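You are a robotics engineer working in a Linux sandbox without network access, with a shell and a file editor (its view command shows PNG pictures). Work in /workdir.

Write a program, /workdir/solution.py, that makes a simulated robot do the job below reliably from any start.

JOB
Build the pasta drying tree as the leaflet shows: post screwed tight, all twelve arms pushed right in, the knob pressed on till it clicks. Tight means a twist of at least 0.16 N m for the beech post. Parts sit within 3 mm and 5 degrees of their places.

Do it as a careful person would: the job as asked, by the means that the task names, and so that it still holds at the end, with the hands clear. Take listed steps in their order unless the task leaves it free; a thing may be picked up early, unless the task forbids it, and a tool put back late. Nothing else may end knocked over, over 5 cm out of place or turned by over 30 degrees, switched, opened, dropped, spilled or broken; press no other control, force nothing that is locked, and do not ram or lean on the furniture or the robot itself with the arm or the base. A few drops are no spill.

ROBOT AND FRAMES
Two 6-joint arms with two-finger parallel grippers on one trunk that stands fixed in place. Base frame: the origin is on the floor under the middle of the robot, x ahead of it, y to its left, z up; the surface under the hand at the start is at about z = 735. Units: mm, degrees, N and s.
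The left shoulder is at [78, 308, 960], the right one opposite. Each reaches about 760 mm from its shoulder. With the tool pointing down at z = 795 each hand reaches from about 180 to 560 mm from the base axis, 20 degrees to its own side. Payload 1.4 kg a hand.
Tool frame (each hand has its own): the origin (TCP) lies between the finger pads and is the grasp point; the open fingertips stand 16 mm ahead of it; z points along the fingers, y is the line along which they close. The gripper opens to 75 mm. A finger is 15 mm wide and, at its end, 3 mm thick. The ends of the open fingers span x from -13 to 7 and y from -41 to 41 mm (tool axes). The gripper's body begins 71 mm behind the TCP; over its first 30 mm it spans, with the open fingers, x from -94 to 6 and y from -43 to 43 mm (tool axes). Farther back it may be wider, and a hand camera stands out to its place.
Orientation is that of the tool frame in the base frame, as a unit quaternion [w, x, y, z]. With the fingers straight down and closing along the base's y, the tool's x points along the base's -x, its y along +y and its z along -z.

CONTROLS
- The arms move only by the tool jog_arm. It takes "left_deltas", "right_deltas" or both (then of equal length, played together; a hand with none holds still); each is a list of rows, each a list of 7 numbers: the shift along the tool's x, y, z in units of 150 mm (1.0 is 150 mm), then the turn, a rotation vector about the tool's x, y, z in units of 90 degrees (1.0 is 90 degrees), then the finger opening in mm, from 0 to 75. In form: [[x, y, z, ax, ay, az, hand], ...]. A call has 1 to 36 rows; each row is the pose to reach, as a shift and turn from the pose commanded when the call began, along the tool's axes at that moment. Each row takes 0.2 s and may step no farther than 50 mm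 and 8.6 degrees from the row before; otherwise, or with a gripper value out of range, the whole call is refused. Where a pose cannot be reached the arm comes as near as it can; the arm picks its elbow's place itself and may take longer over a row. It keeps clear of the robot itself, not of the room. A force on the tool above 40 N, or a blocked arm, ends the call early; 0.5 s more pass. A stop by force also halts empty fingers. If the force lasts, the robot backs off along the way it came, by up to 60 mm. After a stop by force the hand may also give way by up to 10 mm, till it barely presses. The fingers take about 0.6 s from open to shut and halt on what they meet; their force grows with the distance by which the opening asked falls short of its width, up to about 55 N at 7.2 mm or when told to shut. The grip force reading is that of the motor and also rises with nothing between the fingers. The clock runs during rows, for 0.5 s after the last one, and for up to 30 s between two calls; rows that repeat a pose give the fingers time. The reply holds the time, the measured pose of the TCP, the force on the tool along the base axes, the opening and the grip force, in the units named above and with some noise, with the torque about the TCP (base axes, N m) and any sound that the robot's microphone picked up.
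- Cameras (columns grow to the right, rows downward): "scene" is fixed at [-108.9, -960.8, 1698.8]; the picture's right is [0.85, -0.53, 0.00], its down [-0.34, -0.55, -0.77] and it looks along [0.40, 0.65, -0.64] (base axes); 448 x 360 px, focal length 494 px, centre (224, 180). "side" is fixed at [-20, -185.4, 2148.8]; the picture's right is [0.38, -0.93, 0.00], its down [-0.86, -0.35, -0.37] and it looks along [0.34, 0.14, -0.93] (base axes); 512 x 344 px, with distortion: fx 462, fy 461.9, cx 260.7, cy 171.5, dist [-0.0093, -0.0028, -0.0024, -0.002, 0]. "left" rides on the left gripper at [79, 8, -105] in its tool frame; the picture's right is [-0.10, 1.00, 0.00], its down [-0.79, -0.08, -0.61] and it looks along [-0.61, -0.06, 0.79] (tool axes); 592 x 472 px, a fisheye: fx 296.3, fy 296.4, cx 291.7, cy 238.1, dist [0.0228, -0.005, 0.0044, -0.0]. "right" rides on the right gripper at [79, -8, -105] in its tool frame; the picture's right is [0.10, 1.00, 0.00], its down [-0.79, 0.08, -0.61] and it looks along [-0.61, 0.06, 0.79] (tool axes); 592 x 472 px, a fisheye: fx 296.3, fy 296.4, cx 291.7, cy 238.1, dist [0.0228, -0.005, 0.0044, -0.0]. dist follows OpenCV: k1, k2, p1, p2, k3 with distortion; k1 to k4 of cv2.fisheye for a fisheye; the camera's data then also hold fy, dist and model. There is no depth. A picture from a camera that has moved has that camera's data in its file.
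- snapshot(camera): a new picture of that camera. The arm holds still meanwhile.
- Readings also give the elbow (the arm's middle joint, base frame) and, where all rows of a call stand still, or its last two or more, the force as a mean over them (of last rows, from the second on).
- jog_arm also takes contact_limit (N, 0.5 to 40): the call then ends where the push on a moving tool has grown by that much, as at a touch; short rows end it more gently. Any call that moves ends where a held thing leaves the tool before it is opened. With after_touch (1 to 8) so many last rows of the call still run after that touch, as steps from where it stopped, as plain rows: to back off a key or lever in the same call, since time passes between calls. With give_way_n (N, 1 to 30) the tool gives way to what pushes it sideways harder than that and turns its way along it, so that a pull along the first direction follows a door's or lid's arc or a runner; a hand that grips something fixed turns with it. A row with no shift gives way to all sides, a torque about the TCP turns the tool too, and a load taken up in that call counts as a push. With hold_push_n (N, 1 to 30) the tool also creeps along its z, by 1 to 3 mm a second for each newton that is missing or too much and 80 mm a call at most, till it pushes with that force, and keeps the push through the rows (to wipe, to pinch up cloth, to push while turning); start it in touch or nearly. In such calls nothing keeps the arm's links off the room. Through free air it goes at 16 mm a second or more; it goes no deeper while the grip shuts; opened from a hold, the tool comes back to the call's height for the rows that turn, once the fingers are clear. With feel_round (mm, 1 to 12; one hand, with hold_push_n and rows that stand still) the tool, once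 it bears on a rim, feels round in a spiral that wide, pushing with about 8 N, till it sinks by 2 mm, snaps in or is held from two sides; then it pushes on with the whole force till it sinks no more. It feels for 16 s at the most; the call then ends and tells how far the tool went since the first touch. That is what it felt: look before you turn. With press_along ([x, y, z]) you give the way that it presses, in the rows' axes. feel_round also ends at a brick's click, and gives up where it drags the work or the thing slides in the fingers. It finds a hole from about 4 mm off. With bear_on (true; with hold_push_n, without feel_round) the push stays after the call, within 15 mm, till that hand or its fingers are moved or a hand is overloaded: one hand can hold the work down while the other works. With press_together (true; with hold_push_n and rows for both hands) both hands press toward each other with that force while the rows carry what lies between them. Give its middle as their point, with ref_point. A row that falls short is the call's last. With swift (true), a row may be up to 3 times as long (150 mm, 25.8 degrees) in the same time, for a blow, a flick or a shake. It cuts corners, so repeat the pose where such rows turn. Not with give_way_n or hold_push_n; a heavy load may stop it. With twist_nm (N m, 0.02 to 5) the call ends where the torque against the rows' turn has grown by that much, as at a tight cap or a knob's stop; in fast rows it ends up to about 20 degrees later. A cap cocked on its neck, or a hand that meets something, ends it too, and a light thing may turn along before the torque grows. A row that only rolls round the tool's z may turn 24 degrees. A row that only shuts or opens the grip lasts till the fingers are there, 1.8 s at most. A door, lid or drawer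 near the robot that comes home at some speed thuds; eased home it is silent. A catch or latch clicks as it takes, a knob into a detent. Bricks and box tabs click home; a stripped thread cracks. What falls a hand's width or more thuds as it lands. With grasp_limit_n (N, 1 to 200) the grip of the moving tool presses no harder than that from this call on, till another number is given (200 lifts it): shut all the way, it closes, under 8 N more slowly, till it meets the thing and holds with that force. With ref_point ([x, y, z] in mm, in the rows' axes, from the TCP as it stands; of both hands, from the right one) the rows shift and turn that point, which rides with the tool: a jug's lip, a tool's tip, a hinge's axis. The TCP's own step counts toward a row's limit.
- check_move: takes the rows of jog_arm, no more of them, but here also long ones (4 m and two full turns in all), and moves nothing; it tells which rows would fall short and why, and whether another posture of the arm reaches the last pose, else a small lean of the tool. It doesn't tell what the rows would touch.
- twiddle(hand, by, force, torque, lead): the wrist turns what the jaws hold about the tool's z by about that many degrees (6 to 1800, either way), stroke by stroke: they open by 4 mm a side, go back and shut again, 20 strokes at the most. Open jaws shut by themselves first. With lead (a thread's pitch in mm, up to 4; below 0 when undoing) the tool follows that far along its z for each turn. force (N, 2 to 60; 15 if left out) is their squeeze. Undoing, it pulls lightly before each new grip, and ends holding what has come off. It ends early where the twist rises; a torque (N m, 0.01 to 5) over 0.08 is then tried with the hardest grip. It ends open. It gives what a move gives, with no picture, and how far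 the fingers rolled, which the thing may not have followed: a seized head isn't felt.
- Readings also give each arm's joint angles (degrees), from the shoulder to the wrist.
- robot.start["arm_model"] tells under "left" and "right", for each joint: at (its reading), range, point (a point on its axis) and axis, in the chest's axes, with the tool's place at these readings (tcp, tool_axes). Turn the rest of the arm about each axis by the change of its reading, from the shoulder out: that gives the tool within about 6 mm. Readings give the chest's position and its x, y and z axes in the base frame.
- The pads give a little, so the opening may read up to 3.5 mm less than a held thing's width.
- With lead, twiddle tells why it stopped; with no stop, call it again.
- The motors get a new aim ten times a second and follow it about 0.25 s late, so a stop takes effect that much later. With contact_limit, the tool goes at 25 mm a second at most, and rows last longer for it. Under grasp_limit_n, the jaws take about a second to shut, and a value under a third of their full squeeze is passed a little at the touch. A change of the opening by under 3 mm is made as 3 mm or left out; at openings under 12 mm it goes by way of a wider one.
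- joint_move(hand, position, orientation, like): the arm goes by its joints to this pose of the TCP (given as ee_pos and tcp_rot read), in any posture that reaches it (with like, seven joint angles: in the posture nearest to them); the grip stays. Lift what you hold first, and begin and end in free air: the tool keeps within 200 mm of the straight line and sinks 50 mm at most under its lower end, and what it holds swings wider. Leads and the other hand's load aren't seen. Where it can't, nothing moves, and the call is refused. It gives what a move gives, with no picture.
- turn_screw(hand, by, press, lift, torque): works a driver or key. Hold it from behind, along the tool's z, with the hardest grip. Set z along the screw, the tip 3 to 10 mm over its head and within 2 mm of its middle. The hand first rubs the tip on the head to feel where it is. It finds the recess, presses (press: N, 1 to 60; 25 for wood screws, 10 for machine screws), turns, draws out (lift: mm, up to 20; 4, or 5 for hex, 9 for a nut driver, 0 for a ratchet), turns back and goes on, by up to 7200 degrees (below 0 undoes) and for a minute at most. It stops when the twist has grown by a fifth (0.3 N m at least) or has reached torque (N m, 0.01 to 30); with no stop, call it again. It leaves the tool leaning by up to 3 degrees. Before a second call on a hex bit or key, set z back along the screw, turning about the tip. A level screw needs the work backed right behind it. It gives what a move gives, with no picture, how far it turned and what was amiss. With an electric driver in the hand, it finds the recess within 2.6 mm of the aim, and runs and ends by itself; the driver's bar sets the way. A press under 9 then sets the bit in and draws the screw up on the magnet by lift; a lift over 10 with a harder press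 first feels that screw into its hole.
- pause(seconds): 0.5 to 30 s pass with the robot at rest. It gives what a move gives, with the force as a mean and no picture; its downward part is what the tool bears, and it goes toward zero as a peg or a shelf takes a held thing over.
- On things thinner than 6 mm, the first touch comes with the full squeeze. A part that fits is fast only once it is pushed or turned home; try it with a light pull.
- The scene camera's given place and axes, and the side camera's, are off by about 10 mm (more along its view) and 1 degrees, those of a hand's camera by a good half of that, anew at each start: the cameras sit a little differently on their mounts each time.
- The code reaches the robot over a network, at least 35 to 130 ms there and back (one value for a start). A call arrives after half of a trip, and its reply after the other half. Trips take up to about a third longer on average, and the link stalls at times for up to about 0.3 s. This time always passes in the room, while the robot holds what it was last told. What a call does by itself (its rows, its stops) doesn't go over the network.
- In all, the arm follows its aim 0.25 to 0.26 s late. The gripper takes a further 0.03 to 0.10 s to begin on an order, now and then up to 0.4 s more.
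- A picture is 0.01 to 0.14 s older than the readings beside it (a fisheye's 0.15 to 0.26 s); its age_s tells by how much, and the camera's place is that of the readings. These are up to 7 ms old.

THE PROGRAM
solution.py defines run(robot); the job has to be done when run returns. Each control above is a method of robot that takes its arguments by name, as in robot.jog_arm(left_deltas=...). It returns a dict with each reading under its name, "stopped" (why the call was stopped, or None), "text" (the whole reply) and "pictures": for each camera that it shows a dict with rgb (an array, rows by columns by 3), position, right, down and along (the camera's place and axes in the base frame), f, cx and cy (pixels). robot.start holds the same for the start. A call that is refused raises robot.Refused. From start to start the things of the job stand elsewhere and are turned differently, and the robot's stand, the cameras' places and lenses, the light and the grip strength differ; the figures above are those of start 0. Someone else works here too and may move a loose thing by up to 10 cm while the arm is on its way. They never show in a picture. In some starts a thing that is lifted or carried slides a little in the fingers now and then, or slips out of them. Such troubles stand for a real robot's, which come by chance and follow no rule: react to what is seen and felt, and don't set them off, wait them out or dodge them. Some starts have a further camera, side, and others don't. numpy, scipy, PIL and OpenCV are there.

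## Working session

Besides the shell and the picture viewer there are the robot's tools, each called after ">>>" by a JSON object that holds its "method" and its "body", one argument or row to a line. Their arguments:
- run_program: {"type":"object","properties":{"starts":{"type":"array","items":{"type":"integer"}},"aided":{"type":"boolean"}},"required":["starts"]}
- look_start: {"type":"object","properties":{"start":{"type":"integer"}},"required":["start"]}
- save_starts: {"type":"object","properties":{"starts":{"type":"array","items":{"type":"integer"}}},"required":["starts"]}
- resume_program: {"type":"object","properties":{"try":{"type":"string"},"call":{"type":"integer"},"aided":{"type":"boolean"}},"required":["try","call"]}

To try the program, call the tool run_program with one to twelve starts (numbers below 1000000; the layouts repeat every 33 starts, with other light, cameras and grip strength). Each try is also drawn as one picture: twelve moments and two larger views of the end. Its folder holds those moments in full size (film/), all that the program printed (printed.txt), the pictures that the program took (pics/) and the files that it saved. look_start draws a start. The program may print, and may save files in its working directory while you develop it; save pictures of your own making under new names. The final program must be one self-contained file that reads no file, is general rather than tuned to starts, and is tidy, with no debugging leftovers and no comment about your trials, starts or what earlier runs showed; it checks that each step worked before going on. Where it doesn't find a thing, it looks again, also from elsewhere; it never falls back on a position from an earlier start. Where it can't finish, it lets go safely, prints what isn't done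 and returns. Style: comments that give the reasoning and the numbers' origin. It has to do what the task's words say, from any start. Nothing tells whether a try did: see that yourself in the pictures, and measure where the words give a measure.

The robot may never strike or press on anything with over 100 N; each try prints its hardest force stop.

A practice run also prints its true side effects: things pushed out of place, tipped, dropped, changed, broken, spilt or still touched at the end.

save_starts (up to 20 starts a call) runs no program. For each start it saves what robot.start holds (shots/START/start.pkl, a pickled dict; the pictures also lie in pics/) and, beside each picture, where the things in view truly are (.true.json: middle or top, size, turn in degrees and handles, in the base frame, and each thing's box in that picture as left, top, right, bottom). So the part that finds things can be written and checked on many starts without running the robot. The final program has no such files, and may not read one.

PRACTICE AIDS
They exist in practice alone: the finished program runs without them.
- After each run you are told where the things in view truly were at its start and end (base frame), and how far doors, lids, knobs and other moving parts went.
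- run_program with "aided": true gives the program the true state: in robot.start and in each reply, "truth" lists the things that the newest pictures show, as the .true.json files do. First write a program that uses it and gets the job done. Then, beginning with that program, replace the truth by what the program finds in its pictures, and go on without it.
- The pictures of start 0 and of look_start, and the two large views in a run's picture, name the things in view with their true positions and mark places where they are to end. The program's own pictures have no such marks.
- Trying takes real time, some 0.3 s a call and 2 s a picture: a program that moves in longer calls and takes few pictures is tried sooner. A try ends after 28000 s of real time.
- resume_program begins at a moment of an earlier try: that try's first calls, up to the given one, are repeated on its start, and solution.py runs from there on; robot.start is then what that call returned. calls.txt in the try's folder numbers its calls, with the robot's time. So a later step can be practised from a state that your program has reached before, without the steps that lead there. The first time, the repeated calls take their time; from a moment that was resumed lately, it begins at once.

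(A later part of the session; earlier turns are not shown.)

```bash
cd /workdir && cat src/p6_arms.py; cat src/dev_head.py src/dev_tail.py
```

```text
    # ---- the arms

    def hole(self, arm):
        """The level and half of the hole that this hand fills next."""
        return self.level, int(arm.side * (self.tree.pose @ hole_frame(self.level, 0))[1, 2] < 0)

    def mouth(self, arm):
        """The frame at the mouth of that hole: z out of it, x down.

        It is rolled, so that the fingers point forwards and the arm reaches.
        """
        return self.tree.pose @ hole_frame(*self.hole(arm)) @ frame(spin(2, -arm.side * ROLL[self.level]), POST_R * Z)

    def tip(self, arm, dowel):
        """Where a dowel's tip is in the frame of the hand's hole: z is below 0 inside."""
        return place(inv(self.mouth(arm)) @ dowel.world())

    def aim(self, arm, depth, aside=(0, 0)):
        """The tool's pose with its dowel so deep in the hole, and so far down and towards the robot."""
        return self.mouth(arm) @ frame(p=[aside[0], arm.side * aside[1], -depth]) @ inv(self.held(arm)[0].pose)

    def supply(self, arm):
        """The loose dowels that are left for a hand: those farthest to its side."""
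        loose = [d for d in self.dowels if d.pose is not None and not d.holder and not d.fast]
        return sorted(loose, key=lambda d: -arm.side * middle(d.pose)[1])[:len(HOLE_Z) - self.level]

    def choose_dowel(self, arm, own):
        """The dowel, its pose (origin at the end that goes in) and the grasp that suit a hand best."""
        best = (-np.inf, None)
        started = [d for d in self.dowels
                   if d.fast and d.pose is not None and not d.holder and norm(self.tip(arm, d)) < 25]
        for dowel in started or own:
            for pose in [dowel.pose] if started else [dowel.pose, dowel.pose @ END_FOR_END]:
                pose = along(pose[:3, 2], place(pose), self.mouth(arm)[:3, 0] if started else -Z)
                at = middle(pose)
                score = self.picking(arm, dowel, pose @ DOWEL_GRASPS)
                # Near the tree first, before its arms grow over them; strays before they are knocked about.
                score += (-np.arange(len(score)) - 12 * (np.arange(len(score)) % 2) - norm(at - self.spot) / 4
                          + 100 * (abs(at[2] - TABLE - RACK_H) > 7) - 60 * (arm.side * at[1] < 80))
                if score.max() > best[0]:
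                    best = score.max(), (dowel, pose, DOWEL_GRASPS[score.argmax()])
        if not best[1] and (started or not own):
            raise Mishap("an arm in its hole is out of reach" if started else "an arm is missing")
        return best[1]

    def relay(self, arm, own):
        """Lays a dowel in the open, where the robot's slab or the tree is not in the way of this hand."""
        own = sorted(own, key=lambda d: norm(middle(d.pose) - self.spot - 150 * arm.side * Y))
        dowel = own[self.random.integers(len(own)) if self.variety else 0]
        if self.held(self.other(arm)) and arm.side * middle(dowel.pose)[1] < 0:
            self.put_away(self.other(arm))
        dowel.pose = along(dowel.pose[:3, 2], place(dowel.pose), -Z)
        self.lay_down(dowel, rod_grasps([0], np.arange(30, 125, 15), (-15, 0, 15), [11], (0, 180)),
                      DOWEL_GRASPS[1:2], [arm])

    def fetch_dowels(self):
        """Gives each hand a dowel, held aslant near its outer end; both at once where they keep apart."""
        for _ in range(7):
            if all(map(self.held, self.arms)):
                return
            picks = {}
            for arm in [arm for arm in self.arms if not self.held(arm)]:
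                own = [d for d in self.supply(arm) if all(d is not pick[0] for pick in picks.values())]
                picks[arm] = self.choose_dowel(arm, own)
                if not picks[arm]:
                    self.relay(arm, own)
                    break
            else:
                alone = [arm for arm, (d, pose, _) in picks.items() if not d.fast and arm.side * middle(pose)[1] < 80]
                picks = {arm: picks[arm] for arm in alone[:1] or picks}
                for dowel, pose, _ in picks.values():
                    dowel.pose = pose
                self.take({arm: (dowel, grasp) for arm, (dowel, _, grasp) in picks.items()})
                self.lift([arm for arm, pick in picks.items() if not pick[0].fast])
                self.rest(*alone[:1])
        raise Mishap("no arm could be fetched")

    def inspect(self, arms):
        """Sees how the dowels sit in the fingers, out at the side, where no beech is behind them."""
        self.rest(*arms)
        for arm in arms:
            dowel, = self.held(arm)
            slant = between(dowel.pose[:3, 2], inv(DOWEL_GRASPS[0])[:3, 2])
            if not self.see_held(self.picture(arm), dowel) or slant > 20:
                self.passing = dowel
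                raise Mishap(f"the arm sits badly in the {arm.name} hand")

    def sight(self, arm):
        view, (fit,) = self.look(arm, self.tree)
        if (fit or 0) < 0.5:
            raise Mishap("the tree is not where it was")
        return view

    def line_up(self, arms):
        """Brings the dowels' tips to 12 mm before their holes; False if one may have slid on the way.

        Held low at first, they leave the holes in view.
        """
        self.travel({arm: arm.reading_for(self.aim(arm, -45, (3, 0))) for arm in arms})
        unmoved = [self.see_held(self.sight(arm), *self.held(arm), [0.4]) for arm in arms]
        self.glide({arm: self.aim(arm, -12) for arm in arms}, STEADY, relative=True)
        for arm in arms:
            self.sight(arm)
            dbg("tip", arm.name, self.tip(arm, self.held(arm)[0]), unmoved)  #D
        return all(unmoved)

    def bear(self, seats, forces):
        """Pushes tools at their poses with one force after the other; seats: {arm: (pose, way)}."""
        if any(norm(gap(arm.tool(), seat)) > 40 for arm, (seat, _) in seats.items()):
            raise Mishap("a hand is not where it has to push")
        self.play({arm: [(pushing(arm, arm.reading_for(seat), force * way), 0) for force in forces]
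                   for arm, (seat, way) in seats.items()})

    def seats(self, arms, depth):
        return {arm: (self.aim(arm, depth), -self.mouth(arm)[:3, 2]) for arm in arms}

    def depth(self, arm):
        return -self.tip(arm, self.held(arm)[0])[2]

    def advance(self, arms, depth, aside, pace=3):
        self.glide({arm: self.aim(arm, depth, aside) for arm in arms}, pace, relative=True)
        [dbg('tip', arm.name, self.tip(arm, self.held(arm)[0]), depth) for arm in arms]  #D

    def creep(self, arms, aside):
        """Takes the tips to just before their holes.

        Friction leaves a hand about 1 mm off, anew after each move; so it moves till it reads right.
        """
        for depth in (-8, -5, -4, -4, -4, -4, -4):
            self.advance(arms, depth, aside, GENTLE)
            arms = [arm for arm in arms if depth < -4
                    or norm(self.tip(arm, *self.held(arm))[:2] - aside * [1, arm.side]) > 0.7]

    def enter(self, arms, aside):
        """Slides the dowels into their holes in short steps, each aimed anew, so that they do not wedge.

        One that meets the post instead circles once, backed by the other, and is then drawn back.
        """
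        def back_up():
            self.bear(self.seats([arm for arm in self.arms if self.held(arm)[0].fast], HOLE_DEPTH), [0, 3])

        back_up()
        self.creep(arms, aside)
        dbg("crept")  #D
        self.advance(arms, 6, aside)
        for again in range(2):
            if again and arms:
                back_up()
                self.play(self.feel({arm: (self.aim(arm, self.depth(arm), aside), -self.mouth(arm)[:3, 2])
                                     for arm in arms}, 0, 5))
                [dbg('tip', arm.name, self.tip(arm, self.held(arm)[0]), 'felt') for arm in arms]  #D
            for reached, depth in ((1, 11), (4, 16)):
                self.advance([arm for arm in arms if self.depth(arm) > reached], depth, AGAINST_SAG / 2)
            for arm in arms:                    # by what yields, a blocked one reads up to 7 mm deep
                self.held(arm)[0].fast = self.depth(arm) > 10
            arms = [arm for arm in arms if not self.held(arm)[0].fast]
        dbg("entered")  #D
        self.glide({arm: self.aim(arm, -15) for arm in arms})

    def press_home(self):
        """Pushes both arms against the ends of their holes; False, and drawn back, if they do not end there.

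        If the tree gives way, the sum of the depths still holds; what yields adds up to 8 mm to it.
        """
        for _ in range(3):
            seats = self.seats(self.arms, HOLE_DEPTH)
            self.bear(seats, [4, 9, 14, 14, 14])
            depths = np.array([self.depth(arm) for arm in self.arms])
            dbg('pressed', depths)  #D
            self.bear(seats, [8, 3, 3])
            if depths.sum() > 2 * HOLE_DEPTH + 12:
                break
            if depths.sum() > 2 * HOLE_DEPTH and depths.min() > 12:
                return True
            self.play(self.feel(seats, 6, 3))
        for arm in self.arms:
            self.held(arm)[0].fast = False
        self.glide({arm: self.aim(arm, -40) for arm in self.arms})
        self.loosen(self.tree, flat(6, 3))
        return False

    def turn_tree(self):
        """Holding it by two arms, turns the tree on, so that the next holes face the hands.

        It turns clockwise, which can only tighten the post.
        """
        tree, centre = self.tree, place(self.tree.pose)
        angle = np.clip(wrap(self.facing(), 180) + HOLE_TURN - FACING, 0, 45)
        shift, moves = self.homeward(angle / 3), {}
        for arm in self.arms:
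            path = paced(self.arc(arm, arm.tool(), centre, -angle, shift), STEADY)
            inward = unit((centre - place(chain(arm.side, path)[0])) * [1, 1, 0])
            moves[arm] = [(q, 0) for q in pushing(arm, path, 5 * inward + 2.5 * np.cross(Z, inward))]
            moves[arm] += [(pushing(arm, path[-1], 5 * inward[-1]), 0)]
        self.play(moves)
        ends = [carry(self.held(arm)[0].world(), DOWEL_L * Z) for arm in self.arms]
        turn = azimuth(ends[0] - ends[1]) - azimuth(self.mouth(self.arms[0])[:3, 2])
        self.put(tree, frame(spin(2, turn) @ tree.pose[:3, :3], np.r_[np.mean(ends, 0)[:2], centre[2]]), flat(4, 3))

    def check_seated(self, arm, dowel):
        """Looks at a dowel that was let go: along it and, if the post is then behind it, from the side."""
        for again in range(2):
            if again:
                across = [(azimuth(dowel.pose[:3, 2]), 80)]
                self.travel({arm: self.viewpoint(arm, middle(dowel.pose), 130, across)}, 75)
            view, (fit,) = self.look(arm, self.tree)
            self.put(dowel, self.tree.pose @ in_hole(*self.hole(arm)), np.ones(6) / 2)
            self.loosen(dowel, [0, 0, 3, 1, 0, 0], dowel.pose)      # its hole lets it slide and swing
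            fits = [fit or 0, self.see(view, dowel, doubt=False) or 0]
            dbg("left in", fits, self.tip(arm, dowel))  #D
            if min(fits) > 0.5 and self.tip(arm, dowel)[2] < 4.5 - HOLE_DEPTH:
                return
        raise Mishap("an arm did not stay in its hole")

    def fit_level(self):
        """Both hands push an arm in from opposite sides, so that each backs the post for the other."""
        tree = self.tree
        self.fetch_dowels()
        dowels = {arm: self.held(arm)[0] for arm in self.arms}
        for again in range(5):
            outside = [arm for arm in self.arms if not dowels[arm].fast]
            if again:
                self.inspect(outside)
            if outside and (self.line_up(outside) or again):
                checkpoint(self, f"lined{self.level}")  #D
                # Later tries aim aside, lest one error repeat itself.
                self.enter(outside, AGAINST_SAG + 1.3 * (again > 1) * heading(90 * again)[:2])
            if all(dowel.fast for dowel in dowels.values()) and self.press_home():
                break
            self.loosen(tree, flat(2, 1.5))
        else:                                   # a fresh grasp tells best how it sits in the fingers
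            self.passing = dowels[self.random.choice(outside or self.arms)]
            raise Mishap("an arm does not go right in")
        if self.level + 1 < len(HOLE_Z):
            self.turn_tree()
            if not self.press_home():
                raise Mishap("an arm came out as the tree was turned")
        for arm in self.arms:
            self.let_go(arm, np.ones(6))
        self.loosen(tree, flat(2, 1.5))
        self.withdraw(*self.arms)
        for arm, dowel in dowels.items():
            self.check_seated(arm, dowel)
        for half, dowel in enumerate(dowels.values()):
            tree.frame += dowel.solids_at(in_hole(self.level, half))
            tree.holes.remove((self.level, half))
            self.dowels.remove(dowel)
            self.retire(dowel)
        self.level += 1
        dbg("level done", place(tree.pose), wrap(self.facing(), 180))  #D

    # ---- the knob

    def fetch_knob(self, targets):
        """The more upright the hand, the less its wrist gives under the push."""
        if self.knob.pose[2, 2] < 0.9:
            self.park_knob()
        for pitches in ((18, 24), (32, 39, 46)):
            plan = self.plan(self.knob, knob_grasps(AROUND, pitches), targets, np.zeros(len(targets)))
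            if plan:
                self.take({plan[0]: (self.knob, plan[1])})
                return self.lift([plan[0]])
        raise Mishap("the knob is out of reach")

    def click_on(self, arm, seat):
        """Feels the knob onto the spigot and presses ever harder till it clicks; False if it does not."""
        home, self.heard = {arm: (shifted(seat, -SPIGOT_H * Z), -Z)}, ""
        self.play(self.feel({arm: (shifted(seat, -2 * Z), -Z)}, 4, 3.5))
        dbg("felt", place(inv(self.tree.pose) @ self.knob.world()))  #D
        if place(inv(self.tree.pose) @ self.knob.world())[2] > POST_H + SPIGOT_H - 3:
            self.glide({arm: shifted(seat, 15 * Z)})
            return False
        for force in (12, 19, 26, 32, 38, 44):  # beyond that the wrist is wound up as far as it goes
            self.bear(home, [force - 4, force, force, force])
            dbg("force", force, place(inv(self.tree.pose) @ self.knob.world()))  #D
            if self.heard or self.stopped:
                break
        self.bear(home, [] if self.stopped else np.linspace(force, 2, 5)[1:])
        return "snap" in self.heard or "click" in self.heard or self.holds(arm)

    def press_knob(self):
        knob, tree = self.knob, self.tree
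        targets = frame(spin(2, AROUND), carry(tree.pose, (POST_H + SPIGOT_H + 20) * Z))
        if not knob.holder:
            self.fetch_knob(targets)
        arm, helper = knob.holder, self.other(knob.holder)
        self.rest(helper)
        tools = targets @ inv(knob.pose)
        score = self.ease(arm, tools, [], knob.width + SPARE, (0, HOVER)) + leeway(arm.rough_reading_for(tools))
        self.travel({arm: arm.reading_for(tools[score.argmax()])})
        if not any(self.click_on(arm, self.centre_over(arm, tree, POST_H + SPIGOT_H)) for _ in range(3)):
            raise Mishap("the knob does not click on")
        self.let_go(arm, [1, 1, 2, 1, 1, 1], tree.pose @ frame(p=POST_H * Z))
        self.withdraw(arm)
        self.loosen(tree, flat(1, 1))
        self.look(helper, tree)
        self.check(helper, knob, "did not stay on")
        dbg("knob on", place(inv(tree.pose) @ knob.world()))  #D
        tree.frame += knob.solids_at(frame(p=POST_H * Z))
        self.retire(knob)
        self.capped = True

    # ---- the whole

    def erect_post(self):
        if not self.post.holder:
            self.park_knob()
            self.fetch_post()
        self.mount_post()

    def steps_left(self):
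        """The leaflet's order: the post, the arms from the lowest level up, the knob."""
        askew = self.tight and self.level == 0 and abs(wrap(self.facing() - FACING, 180)) > 35
        steps = [(self.tree is None, self.erect_post, "the post is not on the foot"),
                 (not self.tight or askew, self.screw_post, "the post is not tight and turned to the hands"),
                 (self.level < len(HOLE_Z), self.fit_level, f"{2 * (len(HOLE_Z) - self.level)} arms are not in"),
                 (not self.capped, self.press_knob, "the knob is not on")]
        return [(step, lack) for due, step, lack in steps if due]

    def recover(self, giving_up=False):
        """Frees the hands from the foot and what is lost; what they still carry they keep, if it is needed."""
        for arm in self.arms:
            for thing in self.held(arm):
                now, thing.fast = thing.world(), thing is self.foot
                if arm.width < 0.6 * thing.width:
                    thing.pose = thing.holder = None
                    arm.load = 0.0
                elif thing.fast:
                    self.let_go(arm, [3, 3, 2, 1, 1, 2])
                elif self.clearance(arm, arm.read[None])[0] < 12:   # out of its hole, or else up
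                    at_post = self.tree and norm(place(now - self.tree.pose)[:2]) < POST_R + 20
                    self.glide({arm: shifted(arm.tool(), 35 * (now[:3, 2] if at_post else Z))})
        self.withdraw(*(arm for arm in self.arms if not self.held(arm) and self.clearance(arm, arm.read[None])[0] < 30))
        for arm in self.arms:
            if self.held(arm) and (giving_up or self.held(arm)[0] is self.passing):
                self.put_away(arm)
            self.rest(arm)
        self.passing = None

    def attempt(self, *actions):
        """Does one thing after the other; False, and a word on why, where one of them fails."""
        try:
            for action in actions:
                action()
            return True
        except Exception as trouble:            # a refused call or a failed fit is a mishap like any other
            print(f"Trouble: {trouble}.")
            dbg("MISHAP", _tb.format_exc()[-520:])  #D
            return False

    def next_step(self):
        checkpoint(self, f"{self.steps_left()[0][0].__name__}{self.level}")  #D
        self.steps_left()[0][0]()

    def finish(self):
        """Works through the steps. After a mishap the hands are freed and everything is looked for anew."""
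        before, failures, mishaps = [self.survey], 0, 0
        while self.steps_left() and failures < TRIES_A_STEP and mishaps < MISHAPS:
            if self.attempt(*before, self.next_step):
                before, failures = [], 0
            else:
                before, failures, mishaps = [self.recover, self.survey], failures + 1, mishaps + 1
                if mishaps > 5: return  #D
            self.variety = 0.8 * max(0, failures - 1)
        any(self.attempt(lambda: self.recover(giving_up=True)) for _ in range(3))
        lacks = [lack for _, lack in self.steps_left()]
        print("Not done: " + "; ".join(lacks) + "." if lacks else "The tree is built.")


def run(robot):
    Job(robot).finish()

# ---- development only ----
DBG = dict(file=None, n=0, draw=None)
np.set_printoptions(precision=2, suppress=True, linewidth=220, legacy='1.25')
def dbg(*a):
    if DBG['file']: print(f"[{DBG['n']}]", *[round(float(x), 2) if isinstance(x, (float, np.floating)) else x for x in a], file=DBG['file'], flush=True)
def dbg_see(view, thing, uv, fits, share, change, maha, res):
    dbg(f'  see {view.arm.name[0]} {thing.name} n={len(uv)} share={share:.2f} m={maha:.0f} res={np.median(abs(res[fits])) if fits.any() else 0:.2f}', change, dbg_off(thing, change))
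    if DBG['draw']: DBG['draw'](view, thing, uv, fits)
def dbg_off(thing, change):
    name, mid = dict(dowel=('dowel arm', 75), post=('beech post', 125), tree=('beech post', 125), knob=('red top knob', 22.5), foot=('marble foot', 17.5)).get(thing.name, ('', 0))
    c = [np.array(t['centre']) for t in DBG.get('things', []) if t['name'] == name]
    if not c: return ''
    at = carry(nudged(thing.world(), change), mid * Z)
    return ('held ' if thing.holder else '') + 'off ' + str((at - min(c, key=lambda p: norm(p - at))).round(1))
def dbg_play(rig, moves, reply, count, options):
    for arm in moves:
        dbg(f'play {arm.name[0]} rows={count} t={reply["time_s"]} at', place(arm.tool()).round(1), 'lag', gap(arm.tool(), arm.tool(arm.told)).round(1), 'F', arm.force, 'w', arm.width, options or '', reply['stopped'] or '', [(k, v) for k, v in reply.items() if not k.startswith(('left_', 'right_', 'chest', 'left j', 'right j')) and k not in ('stopped', 'text', 'time_s', 'pictures', 'truth') and not k.startswith('stop')] or '')
import pickle as _pickle, io as _io, zlib as _zlib, base64 as _b64
class _Pk(_pickle.Pickler):
    def persistent_id(s, o):
        if isinstance(o, type) and globals().get(o.__name__) is o and o.__module__ == Thing.__module__: return o.__name__
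        if o is DBG.get('robot'): return '_robot'
class _Un(_pickle.Unpickler):
    def persistent_load(s, k): return DBG['robot'] if k == '_robot' else globals()[k]
def checkpoint(job, tag):
    b = _io.BytesIO(); _Pk(b).dump(job); open(f'ck_{DBG["n"]}_{tag}.bin', 'wb').write(_zlib.compress(b.getvalue())); dbg('CHECKPOINT', tag)
def restore(data):
    return _Un(_io.BytesIO(_zlib.decompress(data))).load()


# ---- development wrapper ----
import json as _json, time as _time, traceback as _tb
class _Rec:
    def __init__(s, robot):
        s._r = robot; s.Refused = robot.Refused; s.start = robot.start; s.t0 = _time.time()
        s._f = open('calls.jsonl', 'w'); s._w('start', {}, robot.start)
    def _w(s, name, kw, r):
        d = {k: v for k, v in r.items() if k != 'pictures'}
        d['pictures'] = {c: {k: v for k, v in p.items() if k != 'rgb'} for c, p in r.get('pictures', {}).items()}
        s._f.write(_json.dumps(dict(n=DBG['n'], name=name, kw=kw, r=d, real=round(_time.time() - s.t0, 1)), default=lambda o: o.tolist()) + '\n'); s._f.flush()
        if name == 'snapshot' and r.get('truth'):
            th = r['truth']; th = th['things'] if isinstance(th, dict) else th
            DBG['things'] = th
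            line = ' '.join(t['name'][:5] + str([round(v) for v in (*t['centre'], t['yaw'], t['tilt'])]).replace(' ', '') for t in th if t['name'] in ('marble foot', 'beech post', 'red top knob') or (t['name'] == 'dowel arm' and t['centre'][2] != 757))
            if line != DBG.get('truth'): dbg('TRUTH', line)
            DBG['truth'] = line
    def __getattr__(s, name):
        if name.startswith('__'): raise AttributeError(name)
        def call(**kw):
            DBG['n'] += 1
            try: r = getattr(s._r, name)(**kw)
            except s.Refused as e:
                s._w(name, kw, {'refused': str(e)}); raise
            s._w(name, kw, r); return r
        return call
_run = run
def run(robot):
    DBG['file'] = open('dbg.txt', 'w'); DBG['n'] = globals().get('FIRST_CALL', 0); DBG['robot'] = rec = _Rec(robot)
    try:
        job = restore(_b64.b64decode(STATE)) if 'STATE' in globals() else None
        if 'experiment' in globals(): experiment(job or Job(rec))
        elif job: job.finish()
        else: _run(rec)
    except Exception:
        dbg(_tb.format_exc()); print(_tb.format_exc()[-500:])
```

```bash
cd /workdir && ls runs | tail -30; W=190 ./lg.sh 021_start29 1 60 'see . (rack|dowel|fingers|post|foot)' | head -90
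```

```text
018_start17
018_start27
018_start28
018_start5
018_start8
019_start17
020_start16
020_start17
020_start18
020_start20
020_start25
020_start27
020_start30
020_start34
020_start41
020_start43
020_start55
020_start56
021_start21
021_start24
021_start25
021_start29
021_start31
021_start35
021_start36
021_start38
021_start40
021_start47
021_start48
021_start65
[1] play l rows=5 t=1.6 at [283.3 319.2 1050.4] lag [-1.6 0.4 0.8 -0.1 0.2 0.6] F [0.7 -0.8 -1.] w 75.0 
[1] play r rows=5 t=1.6 at [282.4 -319.7 1051.6] lag [-0.6 0.2 -0.4 0.2 0.1 0.2] F [1.4 0.3 1.9] w 75.0 
[2] TRUTH marbl[558,-99,752,-110,0] beech[518,119,763,79,93] red t[389,-184,751,109,88]
[4] play l rows=9 t=4.2 at [437.2 239.6 1042.4] lag [1.1 -0.8 0.5 0. -0.3 0.1] F [-2.7 0.4 -1.7] w 75.0 
[4] play r rows=9 t=4.2 at [436.6 -239.5 1043.3] lag [1.7 0.7 -0.4 -0.1 -0.2 -0.1] F [1.8 -0.3 1.] w 75.0 
[7] play l rows=10 t=7.1 at [342.9 136.4 1039.9] lag [-0.2 -0.3 1.1 -0.3 -0. -0.4] F [1.5 -0.7 -0.3] w 75.0 
[7] play r rows=10 t=7.1 at [342.5 -136.4 1040.9] lag [0.2 0.3 0.1 0.1 -0.2 0.5] F [1.9 0.8 0.3] w 75.0 
[10] play l rows=10 t=9.9 at [408.5 359.2 1040.] lag [-0.1 0.1 0.1 -0.2 0.3 -0.3] F [-2.9 0.4 -1.6] w 75.0 
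[10] play r rows=10 t=9.9 at [408.7 -359.7 1040.2] lag [-0.3 0.4 -0.1 0.3 0.2 0.2] F [-2.3 -0.1 -2.2] w 75.0 
[12] rack 1 [0.7, 0.79, 0.77, 0.75] [519. 264. 0.] 6
[12] review [('rack', ([1. , 1. , 0.98, 0.97]))]
[12] rack -1 [0.79, 0.83, 0.41, 0.74] [435. -384. 0.] -30
[12] review [('rack', ([0.91, 0.95, 0.97, 1.]))]
[12] review [('rack', ([0.98, 1. , 1. , 0.97])), ('rack', ([0.96, 0.9 , 1. , 1.]))]
[12] review [('dowel', ([1. , 1. , 1. , 0.89])), ('dowel', ([1., 1., 1., 1.])), ('dowel', ([0.96, 1. , 1. , 0.97])), ('dowel', ([1., 1., 1., 1.])), ('dowel', ([1. , 1. , 1. , 0.94])), ('dowe
[12] foot 1.24 [549. -96. 0.]
[12] review [('foot', ([0.94, 1. , 1. , 0.98, 1. , 0.93, 1.]))]
[12] post lying 0.62 [516. 120. 0.] -10
[12] post standing 0.6 [477. 132. 0.]
[12] review [('post', ([0.98, 0.86, 1. , 1. , 0.92, 0.93, 0.76]))]
[12] holes 10.42 [10.42 0.94]
[12] review [('post', ([0.93, 0.86, 0.97, 0.96, 0.95, 0.91, 0.76]))]
[12] knob 0.96 [390. -189. 0.]
[12] see l knob n=25 share=0.87 m=1 res=0.22 [-1.2 0.44 -0.35 0.09 0.08 9.35 -0.02] off [0.4 3.6 -0.6]
[12] see r knob n=32 share=0.91 m=1 res=0.10 [-2.05 -2.26 -0.94 -0.49 -0.04 -0.09 -0.04] off [-1.2 1.1 -1.]
[12] see r knob n=26 share=0.86 m=1 res=0.08 [-1.03 -0.55 -0.54 0.22 0.19 -0.01 -0.06] off [-1.2 1.5 -1.]
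[12] see l knob n=24 share=0.82 m=1 res=0.22 [0.53 -1.05 0.84 -0.24 -0.09 -0.23 -0.06] off [-0.1 0.8 0.3]
[12] see r knob n=37 share=0.91 m=1 res=0.13 [-0.52 0.2 -0.58 -0.22 -0.11 0.32 0.] off [-0.8 1.8 -1.]
[12] see r knob n=28 share=0.93 m=0 res=0.16 [-0.98 -0.39 -0.41 -0.25 0.01 -0.02 -0.01] off [-1.4 1.2 -1.]
[12] review [('knob', ([0.87, 0.91, 0.86, 0.82, 0.91, 0.93]))]
[12] spot [390. -50. 735.] 14.97 223.84 15.0
[12] CHECKPOINT erect_post0
[12] plan knob -inf None
[12] plan knob 118.99 ('left', ([360. , -135.5, 750.5]), ([0.18, -0.51, -0.84]), ([0. , -0.5 , -0.87]))
[13] play r rows=11 t=22.4 at [253.1 -439.7 1040.7] lag [-1. 0.4 -0.2 0.1 0.3 -0.4] F [1.8 -0.7 1.7] w 75.0 
[14] play l rows=12 t=25.4 at [376.6 -150.1 807.] lag [1.7 -3.8 0.9 -0.4 0.4 0.2] F [-2.6 3. 0.7] w 49.9 
[15] see l knob n=65 share=0.84 m=5 res=0.40 [4.19 -2.12 2.19 -0.43 -0.31 0.15 -0.08] off [3.6 -0.5 1.7]
[16] play l rows=7 t=27.5 at [390.1 -185.5 758.6] lag [-1.1 0.1 -1. 0.1 0.3 0.3] F [-3.2 4. 0.9] w 49.9 
[17] play l rows=2 t=28.7 at [389.8 -185.7 758.8] lag [-0.8 0.3 -1.2 0.1 0.3 0.2] F [0.3 0.8 1.5] w 30.3 {'grasp_limit_n': 200} 
[18] play l rows=4 t=30.1 at [389.2 -185.6 798.7] lag [-0.1 0.2 3.9 -0.3 -0. 0.] F [0.3 -0.2 -1.1] w 30.8 
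[19] TRUTH marbl[558,-99,752,-110,0] beech[518,119,763,79,93] red t[388,-183,790,113,89]
[19] see l knob n=60 share=0.82 m=11 res=0.17 [-0.05 -0.29 1.75 3.19 1.1 0.17 -0.] held off [-0.6 0.8 1.5]
[19] see l knob n=60 share=0.81 m=3 res=0.14 [-0.13 -0.01 2.16 4.19 1.44 0.22 0.01] held off [-0.7 1.1 1.5]
[19] see l knob n=60 share=0.81 m=1 res=0.14 [-0.14 0.02 2.21 4.34 1.49 0.22 0.01] held off [-0.7 1.2 1.5]
[20] play l rows=4 t=31.6 at [359.3 -159.2 790.4] lag [0.7 -1.2 3. -0.6 -0.4 -0.4] F [2.3 -4.3 -0.6] w 30.8 
[21] play l rows=6 t=33.3 at [361. -160.2 761.9] lag [-0.2 -1.4 -1. -0.5 -0.1 -0.7] F [1.4 0.2 1.2] w 30.4 
[22] play l rows=9 t=35.9 at [361.9 -128. 807.4] lag [-1.5 1. 4.4 -0.1 0.1 -0.2] F [-0.6 0. -1.7] w 48.4 
[23] TRUTH marbl[558,-99,752,-110,0] beech[518,119,763,79,93] red t[358,-156,751,155,88]
[23] see l knob n=57 share=0.78 m=2 res=0.27 [-2.08 3.02 1.64 -0.05 -0.02 0.07 0.04] off [-0.1 1. 1.2]
[23] plan knob 56.76 ('right', ([380., 240., 735.]), ([0. , 0.68, -0.73]), ([0.37, 0.63, -0.68]))
[24] play l rows=13 t=39.6 at [255. 439. 1039.2] lag [-0.5 -0.3 0.1 -0.1 0.3 0.6] F [2.3 1.1 2.5] w 48.4 
[25] play r rows=10 t=42.4 at [357.4 -205.3 797.9] lag [-0.2 0.5 -0.4 0.4 0.1 -0.2] F [0. -0.1 0.5] w 49.9 
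[26] see r knob n=70 share=0.91 m=3 res=0.15 [3.24 -1.3 -1.02 -0.05 -0.13 0.24 -0.08] off [2.5 0.2 -1.2]
[27] play r rows=8 t=44.5 at [359.1 -173.2 759.9] lag [-0.2 0.5 -0. 0. 0. 0.1] F [-0.5 -0.3 1.6] w 49.9 stopped in row 7 (right hand): the force on the tool passed its limit at 40 N (the rea
[27] MISHAP teps_left()[0][0]()
[28] play r rows=9 t=46.9 at [358.7 -212.6 804.] lag [0.4 -1.3 0. -0.4 -0.1 -0.1] F [-0.1 0.3 -1.5] w 49.9 
[29] play r rows=9 t=49.3 at [255.9 -442.4 1039.9] lag [-1.8 0.6 1. 0. 0.3 0.3] F [-0.2 0.9 -1.9] w 49.9 
[30] play l rows=5 t=50.9 at [281.8 320.7 1050.8] lag [-2. -1.9 0.1 0.1 0.4 0.2] F [1.9 -0.3 1.4] w 75.0 
[30] play r rows=5 t=50.9 at [279.2 -319.1 1054.4] lag [1. -1.7 -1.2 0.1 -0.2 -0.2] F [-0.8 0.2 -1.1] w 75.0 
[33] play l rows=9 t=53.5 at [433.9 237.1 1041.4] lag [2.6 1.6 3. -0.2 -0.8 -0.1] F [2.5 0.3 0.7] w 75.0 
[33] play r rows=9 t=53.5 at [432.6 -237.2 1047.3] lag [4. -1.7 -1.2 0.1 -0.2 -0.6] F [-2.5 0. -1.3] w 75.0 
[36] play l rows=10 t=56.3 at [343.1 135.5 1041.] lag [-1.3 -0.4 0.5 -0.3 -0.3 -0.9] F [2.1 -0.7 0.9] w 75.0 
[36] play r rows=10 t=56.3 at [342. -135.2 1043.6] lag [-0.3 0.6 0.2 0.3 0.1 0.6] F [-1.4 -1. -3.2] w 75.0 
[39] play l rows=10 t=59.1 at [406.3 358.9 1042.] lag [0.5 0.2 -0.7 -0.3 0.4 -0.7] F [-0.9 0.1 -0.9] w 75.0 
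[39] play r rows=10 t=59.1 at [407.9 -360.1 1044.9] lag [-0.4 0.1 -1.5 0.3 0.1 0.2] F [-2.7 -0.4 -1.] w 75.0 
[41] see l knob n=24 share=0.85 m=1 res=0.29 [0.18 2.2 -0.54 -0.4 -0.03 1.15 -0.04] off [1.3 2.2 -0.8]
[41] see r knob n=29 share=0.97 m=2 res=0.17 [-0.72 -1.63 -0.4 0.33 0.03 0.28 -0.02] off [-0.1 0.7 -1.1]
[41] see l knob n=18 share=0.92 m=1 res=0.27 [-0.18 -0.59 0.5 -0.1 0. -0.2 -0.09] off [0.3 0.5 -0.5]
[41] see r knob n=37 share=0.91 m=1 res=0.03 [-0.15 -0.03 -0.09 -0.4 -0.02 -0.17 0.08] off [0.3 0.7 -0.8]
[41] see r knob n=22 share=0.94 m=1 res=0.10 [-0.53 -0.2 -0.01 -0.08 0.01 -0.07 -0.] off [-0.4 0.3 -0.8]
[41] review [('foot', ([0.96, 1. , 1. , 0.98, 0.99, 0.89, 1.])), ('post', ([0.96, 0.9 , 0.97, 0.96, 0.9 , 0.91, 0.77])), ('knob', ([0.85, 0.97, 0.92, 0.91, 0.94])), ('dowel', ([1. , 1. , 1. 
[41] spot [390. -50. 735.] 15.01 224.55 15.0
[41] CHECKPOINT erect_post0
[41] plan knob 53.14 ('right', ([380., 240., 735.]), ([-0.02, 0.68, -0.74]), ([0.37, 0.63, -0.68]))
[42] play l rows=11 t=63.9 at [255.4 438.9 1039.4] lag [-1.1 -0.3 -0.1 0.2 0.2 0.8] F [0.6 0. 0.] w 75.0 
[43] play r rows=13 t=67.1 at [364.1 -214.4 811.2] lag [0.6 0.5 -0.2 0.6 0.1 -0.5] F [-2. 0.4 0.2] w 49.9 
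[44] play r rows=3 t=68.2 at [358.5 -206.2 795.8] lag [1.1 0.9 1. 0.3 0.3 -0.4] F [-0.4 0.6 1.3] w 49.9 
[45] see r knob n=71 share=0.92 m=3 res=0.15 [1.32 -0.97 0.59 0.31 -0.06 -0.75 -0.03] off [1.3 -0.5 -0.8]
[46] play r rows=8 t=70.5 at [359.1 -173. 759.5] lag [-0.2 0.5 -0. 0. 0. 0.1] F [-0.9 -0.1 0.8] w 49.9 stopped in row 8 (right hand): the force on the tool passed its limit at 40 N (the read
[46] MISHAP teps_left()[0][0]()
[47] play r rows=9 t=72.8 at [360.4 -211.5 804.] lag [-0.5 -2.1 -0.2 -0.5 -0.2 -0.2] F [0.6 0. -1.3] w 49.9 
[48] play r rows=9 t=75.2 at [254.1 -441.6 1041.7] lag [0.3 -0.7 -0.6 0.4 0.3 0.2] F [0.8 -0.5 -0.8] w 49.9 
[49] play l rows=5 t=76.8 at [280. 318.8 1049.9] lag [-1.6 -1. 0.8 0.2 0.3 -0.5] F [1. -0.3 1.2] w 75.0 
[49] play r rows=5 t=76.8 at [280.6 -323.4 1052.1] lag [-0.1 0.4 -0.8 0.2 0.2 -0.] F [1.7 -0.5 0.9] w 75.0 
[52] play l rows=9 t=79.4 at [435. 241.3 1044.] lag [2.3 1.3 0.4 -0.1 -0.6 0.6] F [-2. 0.5 -1.2] w 75.0 
[52] play r rows=9 t=79.4 at [431.6 -236.9 1046.] lag [3. -0.5 0.6 -0. -0.5 -0.3] F [-3. -0.3 -1.] w 75.0 
[55] play l rows=10 t=82.2 at [339.7 133.6 1037.5] lag [0.8 -0.9 1.1 -0.5 -0.1 -0.6] F [2.9 -1.2 1.] w 75.0 
[55] play r rows=10 t=82.2 at [342.6 -139.2 1043.9] lag [0.1 1. 0.9 0.4 -0.2 0.7] F [2.6 0.8 1.2] w 75.0 
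[58] play l rows=10 t=85.0 at [408.7 357.2 1042.3] lag [0. 0.7 -0.3 -0.3 0.3 -0.4] F [-1. 0.7 -1.] w 75.0 
[58] play r rows=10 t=85.0 at [408. -363.7 1045.2] lag [-0.9 -1.9 -0.9 0.1 0.1 0.2] F [-2.2 0. -2.] w 75.0 
```

```bash
cd /workdir && W=190 ./lg.sh 021_start48 1 60 'see . (rack|dowel|fingers|post|foot)' | head -90; cat t_draw.py; cat hs.sh
```

```text
[1] play l rows=6 t=1.8 at [281.1 321.3 1050.1] lag [0.6 -1.8 1.1 -0.1 -0.1 -0.1] F [2.9 0.7 2.1] w 75.1 
[1] play r rows=6 t=1.8 at [281.8 -321.3 1050.4] lag [-0. 1.8 0.8 -0. -0. 0.] F [0.2 -0.1 -0.1] w 75.1 
[2] TRUTH marbl[562,49,752,132,0] beech[411,91,769,121,90] red t[556,-155,751,-142,88]
[4] play l rows=9 t=4.6 at [437.1 238.5 1042.2] lag [1.2 0.3 0.7 0.1 -0.2 0.1] F [-2.4 1.5 -1.1] w 75.1 
[4] play r rows=9 t=4.6 at [435.7 -239.9 1042.8] lag [2.6 1.1 0.1 -0.2 -0. -0.2] F [-2. -0.3 -0.9] w 75.1 
[7] play l rows=10 t=7.5 at [343. 136.3 1040.6] lag [-0.3 -0.2 0.4 -0.1 -0.2 -0.6] F [1.8 -1.2 1.3] w 75.1 
[7] play r rows=10 t=7.5 at [342.3 -137.2 1040.5] lag [0.4 1.1 0.5 0.1 -0.2 0.6] F [1. 1.2 1.5] w 75.1 
[10] play l rows=10 t=10.4 at [409.6 359.5 1041.2] lag [-1.2 -0.2 -1.2 -0.2 0.2 -0.2] F [1.7 -1.3 -0.2] w 75.1 
[10] play r rows=10 t=10.4 at [408.8 -360.3 1041.2] lag [-0.4 1. -1.1 0.3 0.4 0.4] F [-3. -0.5 -1.9] w 75.1 
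[12] rack 1 [0.79, 0.8, 0.71, 0.8] [519. 351. 0.] 6
[12] review [('rack', ([1. , 0.99, 0.98, 0.99]))]
[12] rack -1 [0.81, 0.8, 0.61, 0.81] [465. -330. 0.] -30
[12] review [('rack', ([1. , 0.96, 1. , 1.]))]
[12] review [('rack', ([0.98, 1. , 1. , 0.99])), ('rack', ([1. , 1. , 0.96, 1.]))]
[12] review [('dowel', ([0.96, 1. , 0.97, 0.96])), ('dowel', ([1. , 1. , 1. , 0.98])), ('dowel', ([0.98, 1. , 1. , 1.])), ('dowel', ([0.95, 1. , 1. , 1.])), ('dowel', ([1., 1., 1., 1.])), ('
[12] foot 1.22 [558. 42. 0.]
[12] review [('foot', ([0.73, 0.98, 0.96, 0.82, 0.98, 0.8 , 0.98]))]
[12] post lying 0.59 [402. 84. 0.] 30
[12] post standing 0.39 [432. 114. 0.]
[12] review [('post', ([0.97, 1. , 0.98, 0.96, 1. , 0.92, 0.95]))]
[12] holes 10.44 [10.44 4.32]
[12] review [('post', ([0.95, 0.99, 0.96, 0.96, 1. , 0.92, 0.94]))]
[12] knob 0.99 [561. -153. 0.]
[12] see l knob n=30 share=0.88 m=0 res=0.13 [0.87 1.17 -0.12 -0.28 0.38 -2.21 0.04] off [1.7 -2.5 -0.5]
[12] see r knob n=33 share=0.93 m=1 res=0.14 [-0.28 1.31 0.03 -0.49 0.76 -0.42 -0.05] off [1.1 -1.7 -0.7]
[12] see l knob n=29 share=0.90 m=0 res=0.18 [-0.1 -0.63 0.39 0.22 -0.36 -0.11 -0.] off [1.2 -2.8 -0.2]
[12] see r knob n=28 share=0.94 m=0 res=0.15 [-0.18 -0.5 0.07 0.1 -0.21 0.16 -0.02] off [1.1 -2.8 -0.4]
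[12] see l knob n=27 share=0.95 m=1 res=0.23 [1.35 0.07 0.35 0.28 -0.41 0.2 0.03] off [2.5 -2.3 0.1]
[12] see r knob n=27 share=0.87 m=1 res=0.15 [-0.49 -1.15 -0.87 -0.14 0.04 0.1 -0.03] off [0.8 -3.5 -1.2]
[12] review [('knob', ([0.88, 0.93, 0.9 , 0.94, 0.95, 0.87]))]
[12] spot [390. 0. 735.] 8.98 224.04 15.59
[12] CHECKPOINT erect_post0
[12] plan knob -inf None
[12] plan knob 117.16 ('right', ([487.25, -132.56, 750.5]), ([0.23, 0.18, -0.96]), ([-0.13, 0.22, -0.97]))
[13] play l rows=11 t=22.8 at [258.2 437.9 1038.6] lag [-1.6 0.1 0.6 0.2 0.1 0.7] F [-1.2 -0.2 -0.7] w 75.1 
[14] play r rows=8 t=25.1 at [546.5 -165.3 818.9] lag [0.4 -0.3 -3. -0.1 0.4 -0.3] F [-0.5 0.5 0.8] w 50.0 
[15] TRUTH marbl[562,49,752,132,0] beech[411,91,769,121,90] red t[632,-125,751,74,88]
[15] see r knob n=74 share=0.00 m=0 res=0.00 [0. 0. 0. 0. 0. 0. 0.] off [-74.7 -32.6 -0.5]
[15] MISHAP g, *plan)
[16] play r rows=10 t=28.0 at [256.9 -438.5 1040.4] lag [-1.5 -0.7 2.6 -0.2 0.1 -0.6] F [-1.7 1.7 -1.1] w 50.0 
[17] play l rows=5 t=29.7 at [282.2 320.1 1050.3] lag [-2.1 -1.8 0.5 0.3 0.2 -0.1] F [1. 0. 1.8] w 75.1 
[17] play r rows=5 t=29.7 at [281.1 -319.6 1055.8] lag [-1.1 -0. -0.8 -0.1 0.1 0.1] F [1.7 1.2 2.] w 75.1 
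[20] play l rows=9 t=32.4 at [435.8 240.4 1045.1] lag [1.4 -1. -0.8 0.1 -0.3 0.4] F [-2.9 1.3 -1.7] w 75.1 
[20] play r rows=9 t=32.4 at [434.8 -238.8 1046.7] lag [2.4 -0.5 -0.3 -0. -0.3 -0.2] F [2.4 0.1 1.5] w 75.1 
[23] play l rows=10 t=35.4 at [341.4 137.2 1040.3] lag [-1. -1.2 0.9 -0. -0.2 -0.4] F [2.2 0. 0.6] w 75.1 
[23] play r rows=10 t=35.4 at [341. -137.2 1042.6] lag [0.4 1.3 1.9 0.2 -0.1 0.5] F [2. 1.3 2.3] w 75.1 
[26] play l rows=10 t=38.4 at [406. 359.5 1038.3] lag [0.2 0.1 1.5 -0.1 0.2 -0.1] F [0.1 -0.3 1.8] w 75.1 
[26] play r rows=10 t=38.4 at [406.9 -360.1 1044.5] lag [-0.2 0.3 -0.9 0.2 0.1 0.1] F [-2. 1.2 -2.8] w 75.1 
[28] see l knob n=30 share=0.00 m=0 res=0.00 [0. 0. 0. 0. 0. 0. 0.] off [-75.2 -32.8 -0.4]
[28] see r knob n=33 share=0.00 m=0 res=0.00 [0. 0. 0. 0. 0. 0. 0.] off [-75.2 -32.7 -0.4]
[28] see l knob n=28 share=0.00 m=0 res=0.00 [0. 0. 0. 0. 0. 0. 0.] off [-75.2 -32.7 -0.4]
[28] see r knob n=28 share=0.00 m=0 res=0.00 [0. 0. 0. 0. 0. 0. 0.] off [-75.2 -32.7 -0.4]
[28] see l knob n=27 share=0.00 m=0 res=0.00 [0. 0. 0. 0. 0. 0. 0.] off [-75.2 -32.7 -0.4]
[28] see r knob n=27 share=0.00 m=0 res=0.00 [0. 0. 0. 0. 0. 0. 0.] off [-75.3 -32.6 -0.4]
[28] review [('foot', ([0.95, 0.98, 0.96, 0.91, 1. , 0.93, 0.98])), ('post', ([0.91, 0.98, 0.94, 0.98, 1. , 0.91, 0.95])), ('knob', ([0., 0., 0., 0., 0., 0.])), ('dowel', ([1. , 1. , 1. , 0.
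[28] knob 0.98 [627. -126. 0.]
[28] see l knob n=26 share=0.88 m=3 res=0.11 [-3.74 -1.95 0.15 -0.31 -1.21 -11.8 0.12] off [-5.9 1.2 -0.6]
[28] see r knob n=28 share=0.82 m=4 res=0.45 [-0.18 -1.02 -1.15 -0.74 -1.5 3.7 -0.03] off [-5.1 -0.3 -2.5]
[28] see l knob n=26 share=0.92 m=1 res=0.22 [-1.33 -2.29 0.34 0.01 0.01 -0.55 0.02] off [-5.5 -1.9 -1.2]
[28] see r knob n=26 share=0.84 m=1 res=0.22 [-0.38 -0.18 -0.33 -0.13 0.13 0.37 0.06] off [-4.9 -0.7 -1.8]
[28] see l knob n=26 share=0.79 m=1 res=0.30 [0.61 -1.22 1.62 -0.02 -0.25 -0.25 0.11] off [-4. -1.6 -0.]
[28] see r knob n=27 share=0.79 m=1 res=0.38 [0.38 -1.67 -1.1 -0.16 0.07 0.08 -0.02] off [-4.1 -2.3 -2.6]
[28] review [('knob', ([0.88, 0.82, 0.92, 0.84, 0.79, 0.79]))]
[28] spot [390. 0. 735.] 9.0 223.42 15.59
[28] CHECKPOINT erect_post0
[28] plan knob 55.78 ('right', ([420., -540., 735.]), ([0.75, -0.11, -0.66]), ([0.58, 0.33, -0.74]))
[29] play l rows=11 t=43.9 at [257.5 437.3 1038.] lag [-1.6 -0.2 1.3 0.1 0.1 0.6] F [-0.2 -0.9 -0.3] w 75.1 
[30] play r rows=12 t=46.9 at [573.3 -118.2 792.8] lag [0.4 0.4 -1.6 0. -0.2 -0.1] F [2.4 1.6 -0.3] w 50.0 
[31] see r knob n=61 share=0.69 m=9 res=0.22 [-3.29 -0.59 -1.3 0.08 -1.5 -0.01 0.09] off [-7.4 -1.6 -3.6]
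[32] play r rows=7 t=49.2 at [617. -123.2 752.7] lag [-0.8 -1.6 -2.1 -0.3 0.1 0.3] F [-4.1 -1.7 1.7] w 50.0 
[33] play r rows=2 t=50.3 at [616.9 -123.8 751.7] lag [-1.6 -2.6 -3.3 -0.2 0.4 0.2] F [-2.9 1.3 5.4] w 50.0 
[34] play r rows=2 t=51.5 at [617.7 -123.7 751.9] lag [-2.3 -2.8 -3.5 -0.2 0.5 0.] F [-2.2 -0.9 3.1] w 28.2 {'grasp_limit_n': 200} 
[35] play r rows=4 t=52.9 at [614.7 -124.4 790.5] lag [0.9 -2. 2.7 0. -0.1 -0.1] F [0.5 0.4 -1.6] w 28.2 
[36] TRUTH marbl[562,49,752,132,0] beech[411,91,769,121,90] red t[629,-127,787,75,88]
[36] see r knob n=56 share=0.67 m=17 res=0.20 [1.03 0.34 4.03 -0.42 -3.12 0.2 -0.02] held off [-6.2 0.9 -0.5]
[36] see r knob n=53 share=0.70 m=2 res=0.28 [1.91 0.25 2.42 -0.04 -0.29 0.07 -0.02] held off [-5.4 0.9 -1.]
[36] see r knob n=55 share=0.74 m=2 res=0.29 [2.19 0.24 4.1 -0.49 -3.77 0.02 -0.02] held off [-5. 0.9 -0.7]
[37] play r rows=14 t=56.5 at [420. -541.4 800.4] lag [-1.7 0.7 1.2 0.9 -0.1 -0.4] F [-0.6 1.2 2.1] w 28.2 
[38] play r rows=1 t=57.3 at [419.9 -541.4 800.4] lag [-1.6 0.7 1.2 0.9 -0.1 -0.4] F [-0.9 2. 1.2] w 28.2 
[39] play r rows=6 t=59.1 at [417.4 -538.3 772.] lag [-0.7 -1.8 -4.6 -0.8 0.4 -0.3] F [-3. 1.4 5.] w 28.2 
[40] play r rows=9 t=61.7 at [380.9 -560.5 811.6] lag [-0.5 -0.2 2. -0.2 -0.1 0.2] F [0.4 -0.8 -2.1] w 46.2 
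[41] TRUTH marbl[562,49,752,132,0] beech[411,91,769,121,90] red t[442,-525,726,14,177]
[41] see r knob n=61 share=0.18 m=12 res=0.39 [12. 5.39 0.29 -1.37 -0.82 0.11 -0.05] off [-10.3 -9.1 31.8]
[41] MISHAP ~~~~~~~~~~~^^
[42] play r rows=12 t=65.0 at [255.9 -440.7 1042.4] lag [-1.2 1.8 1.3 -0.2 -0. 0.4] F [-0.5 0.4 -1.4] w 46.2 
[43] play l rows=6 t=66.8 at [280.6 317.9 1049.1] lag [-1.4 -1.6 0.2 0.1 0.1 0.1] F [2.1 0.7 0.5] w 75.1 
[43] play r rows=6 t=66.8 at [279.6 -316.3 1056.8] lag [-0.5 -1. -0.8 -0.2 0.3 0.1] F [0.9 -0.4 0.9] w 75.1 
[44] TRUTH marbl[562,49,752,132,0] beech[411,91,769,121,90] red t[606,-507,726,8,175]
[45] TRUTH marbl[562,49,752,132,0] beech[411,91,769,121,90] red t[613,-506,726,8,175]
[46] play l rows=9 t=69.6 at [436.3 241.8 1046.4] lag [1.7 -1.3 0.2 0.1 -0.5 0.1] F [-2.3 1.2 -1.3] w 75.1 
"""t_draw.py run n.. : replays a try's own solution.py and draws the fits of these calls into v/m.png"""
import sys,os,glob,numpy as np,replay,subprocess
d='/workdir/runs/'+sys.argv[1]; N=[int(n) for n in sys.argv[2:]]
g={'__name__':'sol'}; exec(compile(open(d+'/solution.py').read(),'old','exec'),g)
first=max([0]+[n for n in (int(f.split('ck_')[-1].split('_')[0]) for f in glob.glob(d+'/ck_*') if 'lined' not in f) if n<min(N)])
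if first:
    import base64; g['STATE']=base64.b64encode(open(glob.glob(d+f'/ck_{first}_*')[0],'rb').read()); g['FIRST_CALL']=first; exec(open('/workdir/go.py').read(),g)
os.makedirs('/tmp/rp',exist_ok=True); os.chdir('/tmp/rp'); save=replay.drawer(g)
F=replay.Fake(d,first,g); F.L=[l for l in F.L if l['n']<=max(N)]
try: g['run'](F)
except replay.Done as e: print(e)
save()
subprocess.run(['python3','/workdir/mont.py','/workdir/v/m.png',str(min(len(N),2)),'1' if len(N)==1 else '0.7',*[f'/workdir/v/r{n}.png' for n in N]])
#!/bin/bash
cd /workdir; ./hh.sh ${EXP:-h1.py} ${@:-$(seq 0 32)} > /tmp/all.txt 2>&1
python3 - <<'E'
import re,collections
D=collections.defaultdict(dict)
for l in open('/tmp/all.txt'):
    m=re.match(r'\[(\d+)\] (WARN \w+|route short by) (\S+)(.*)',l)
    if m:
        k=m[2].split()[-1] if 'WARN' in m[2] else 'route'; v=float(m[3]); w=re.findall(r"'(\w+)'",m[4]); 
        if k not in D[int(m[1])] or v<D[int(m[1])][k][0]: D[int(m[1])][k]=(round(v),'/'.join(w[1:]))
    m=re.match(r'(\d+) (FAIL.*|robot s .*)',l)
    if m: D[int(m[1])][m[2][:4]]=m[2].replace('robot s ','').replace('Mishap','')[:130]
    if 'Error' in l: print(l)
for s in sorted(D):
    if len(D[s])>1: print(s,*[f'{k}{v}' if isinstance(v,tuple) else v for k,v in D[s].items()])
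print('times',[int(D[s]['robo'].split()[0]) for s in sorted(D) if 'robo' in D[s]])
E
```

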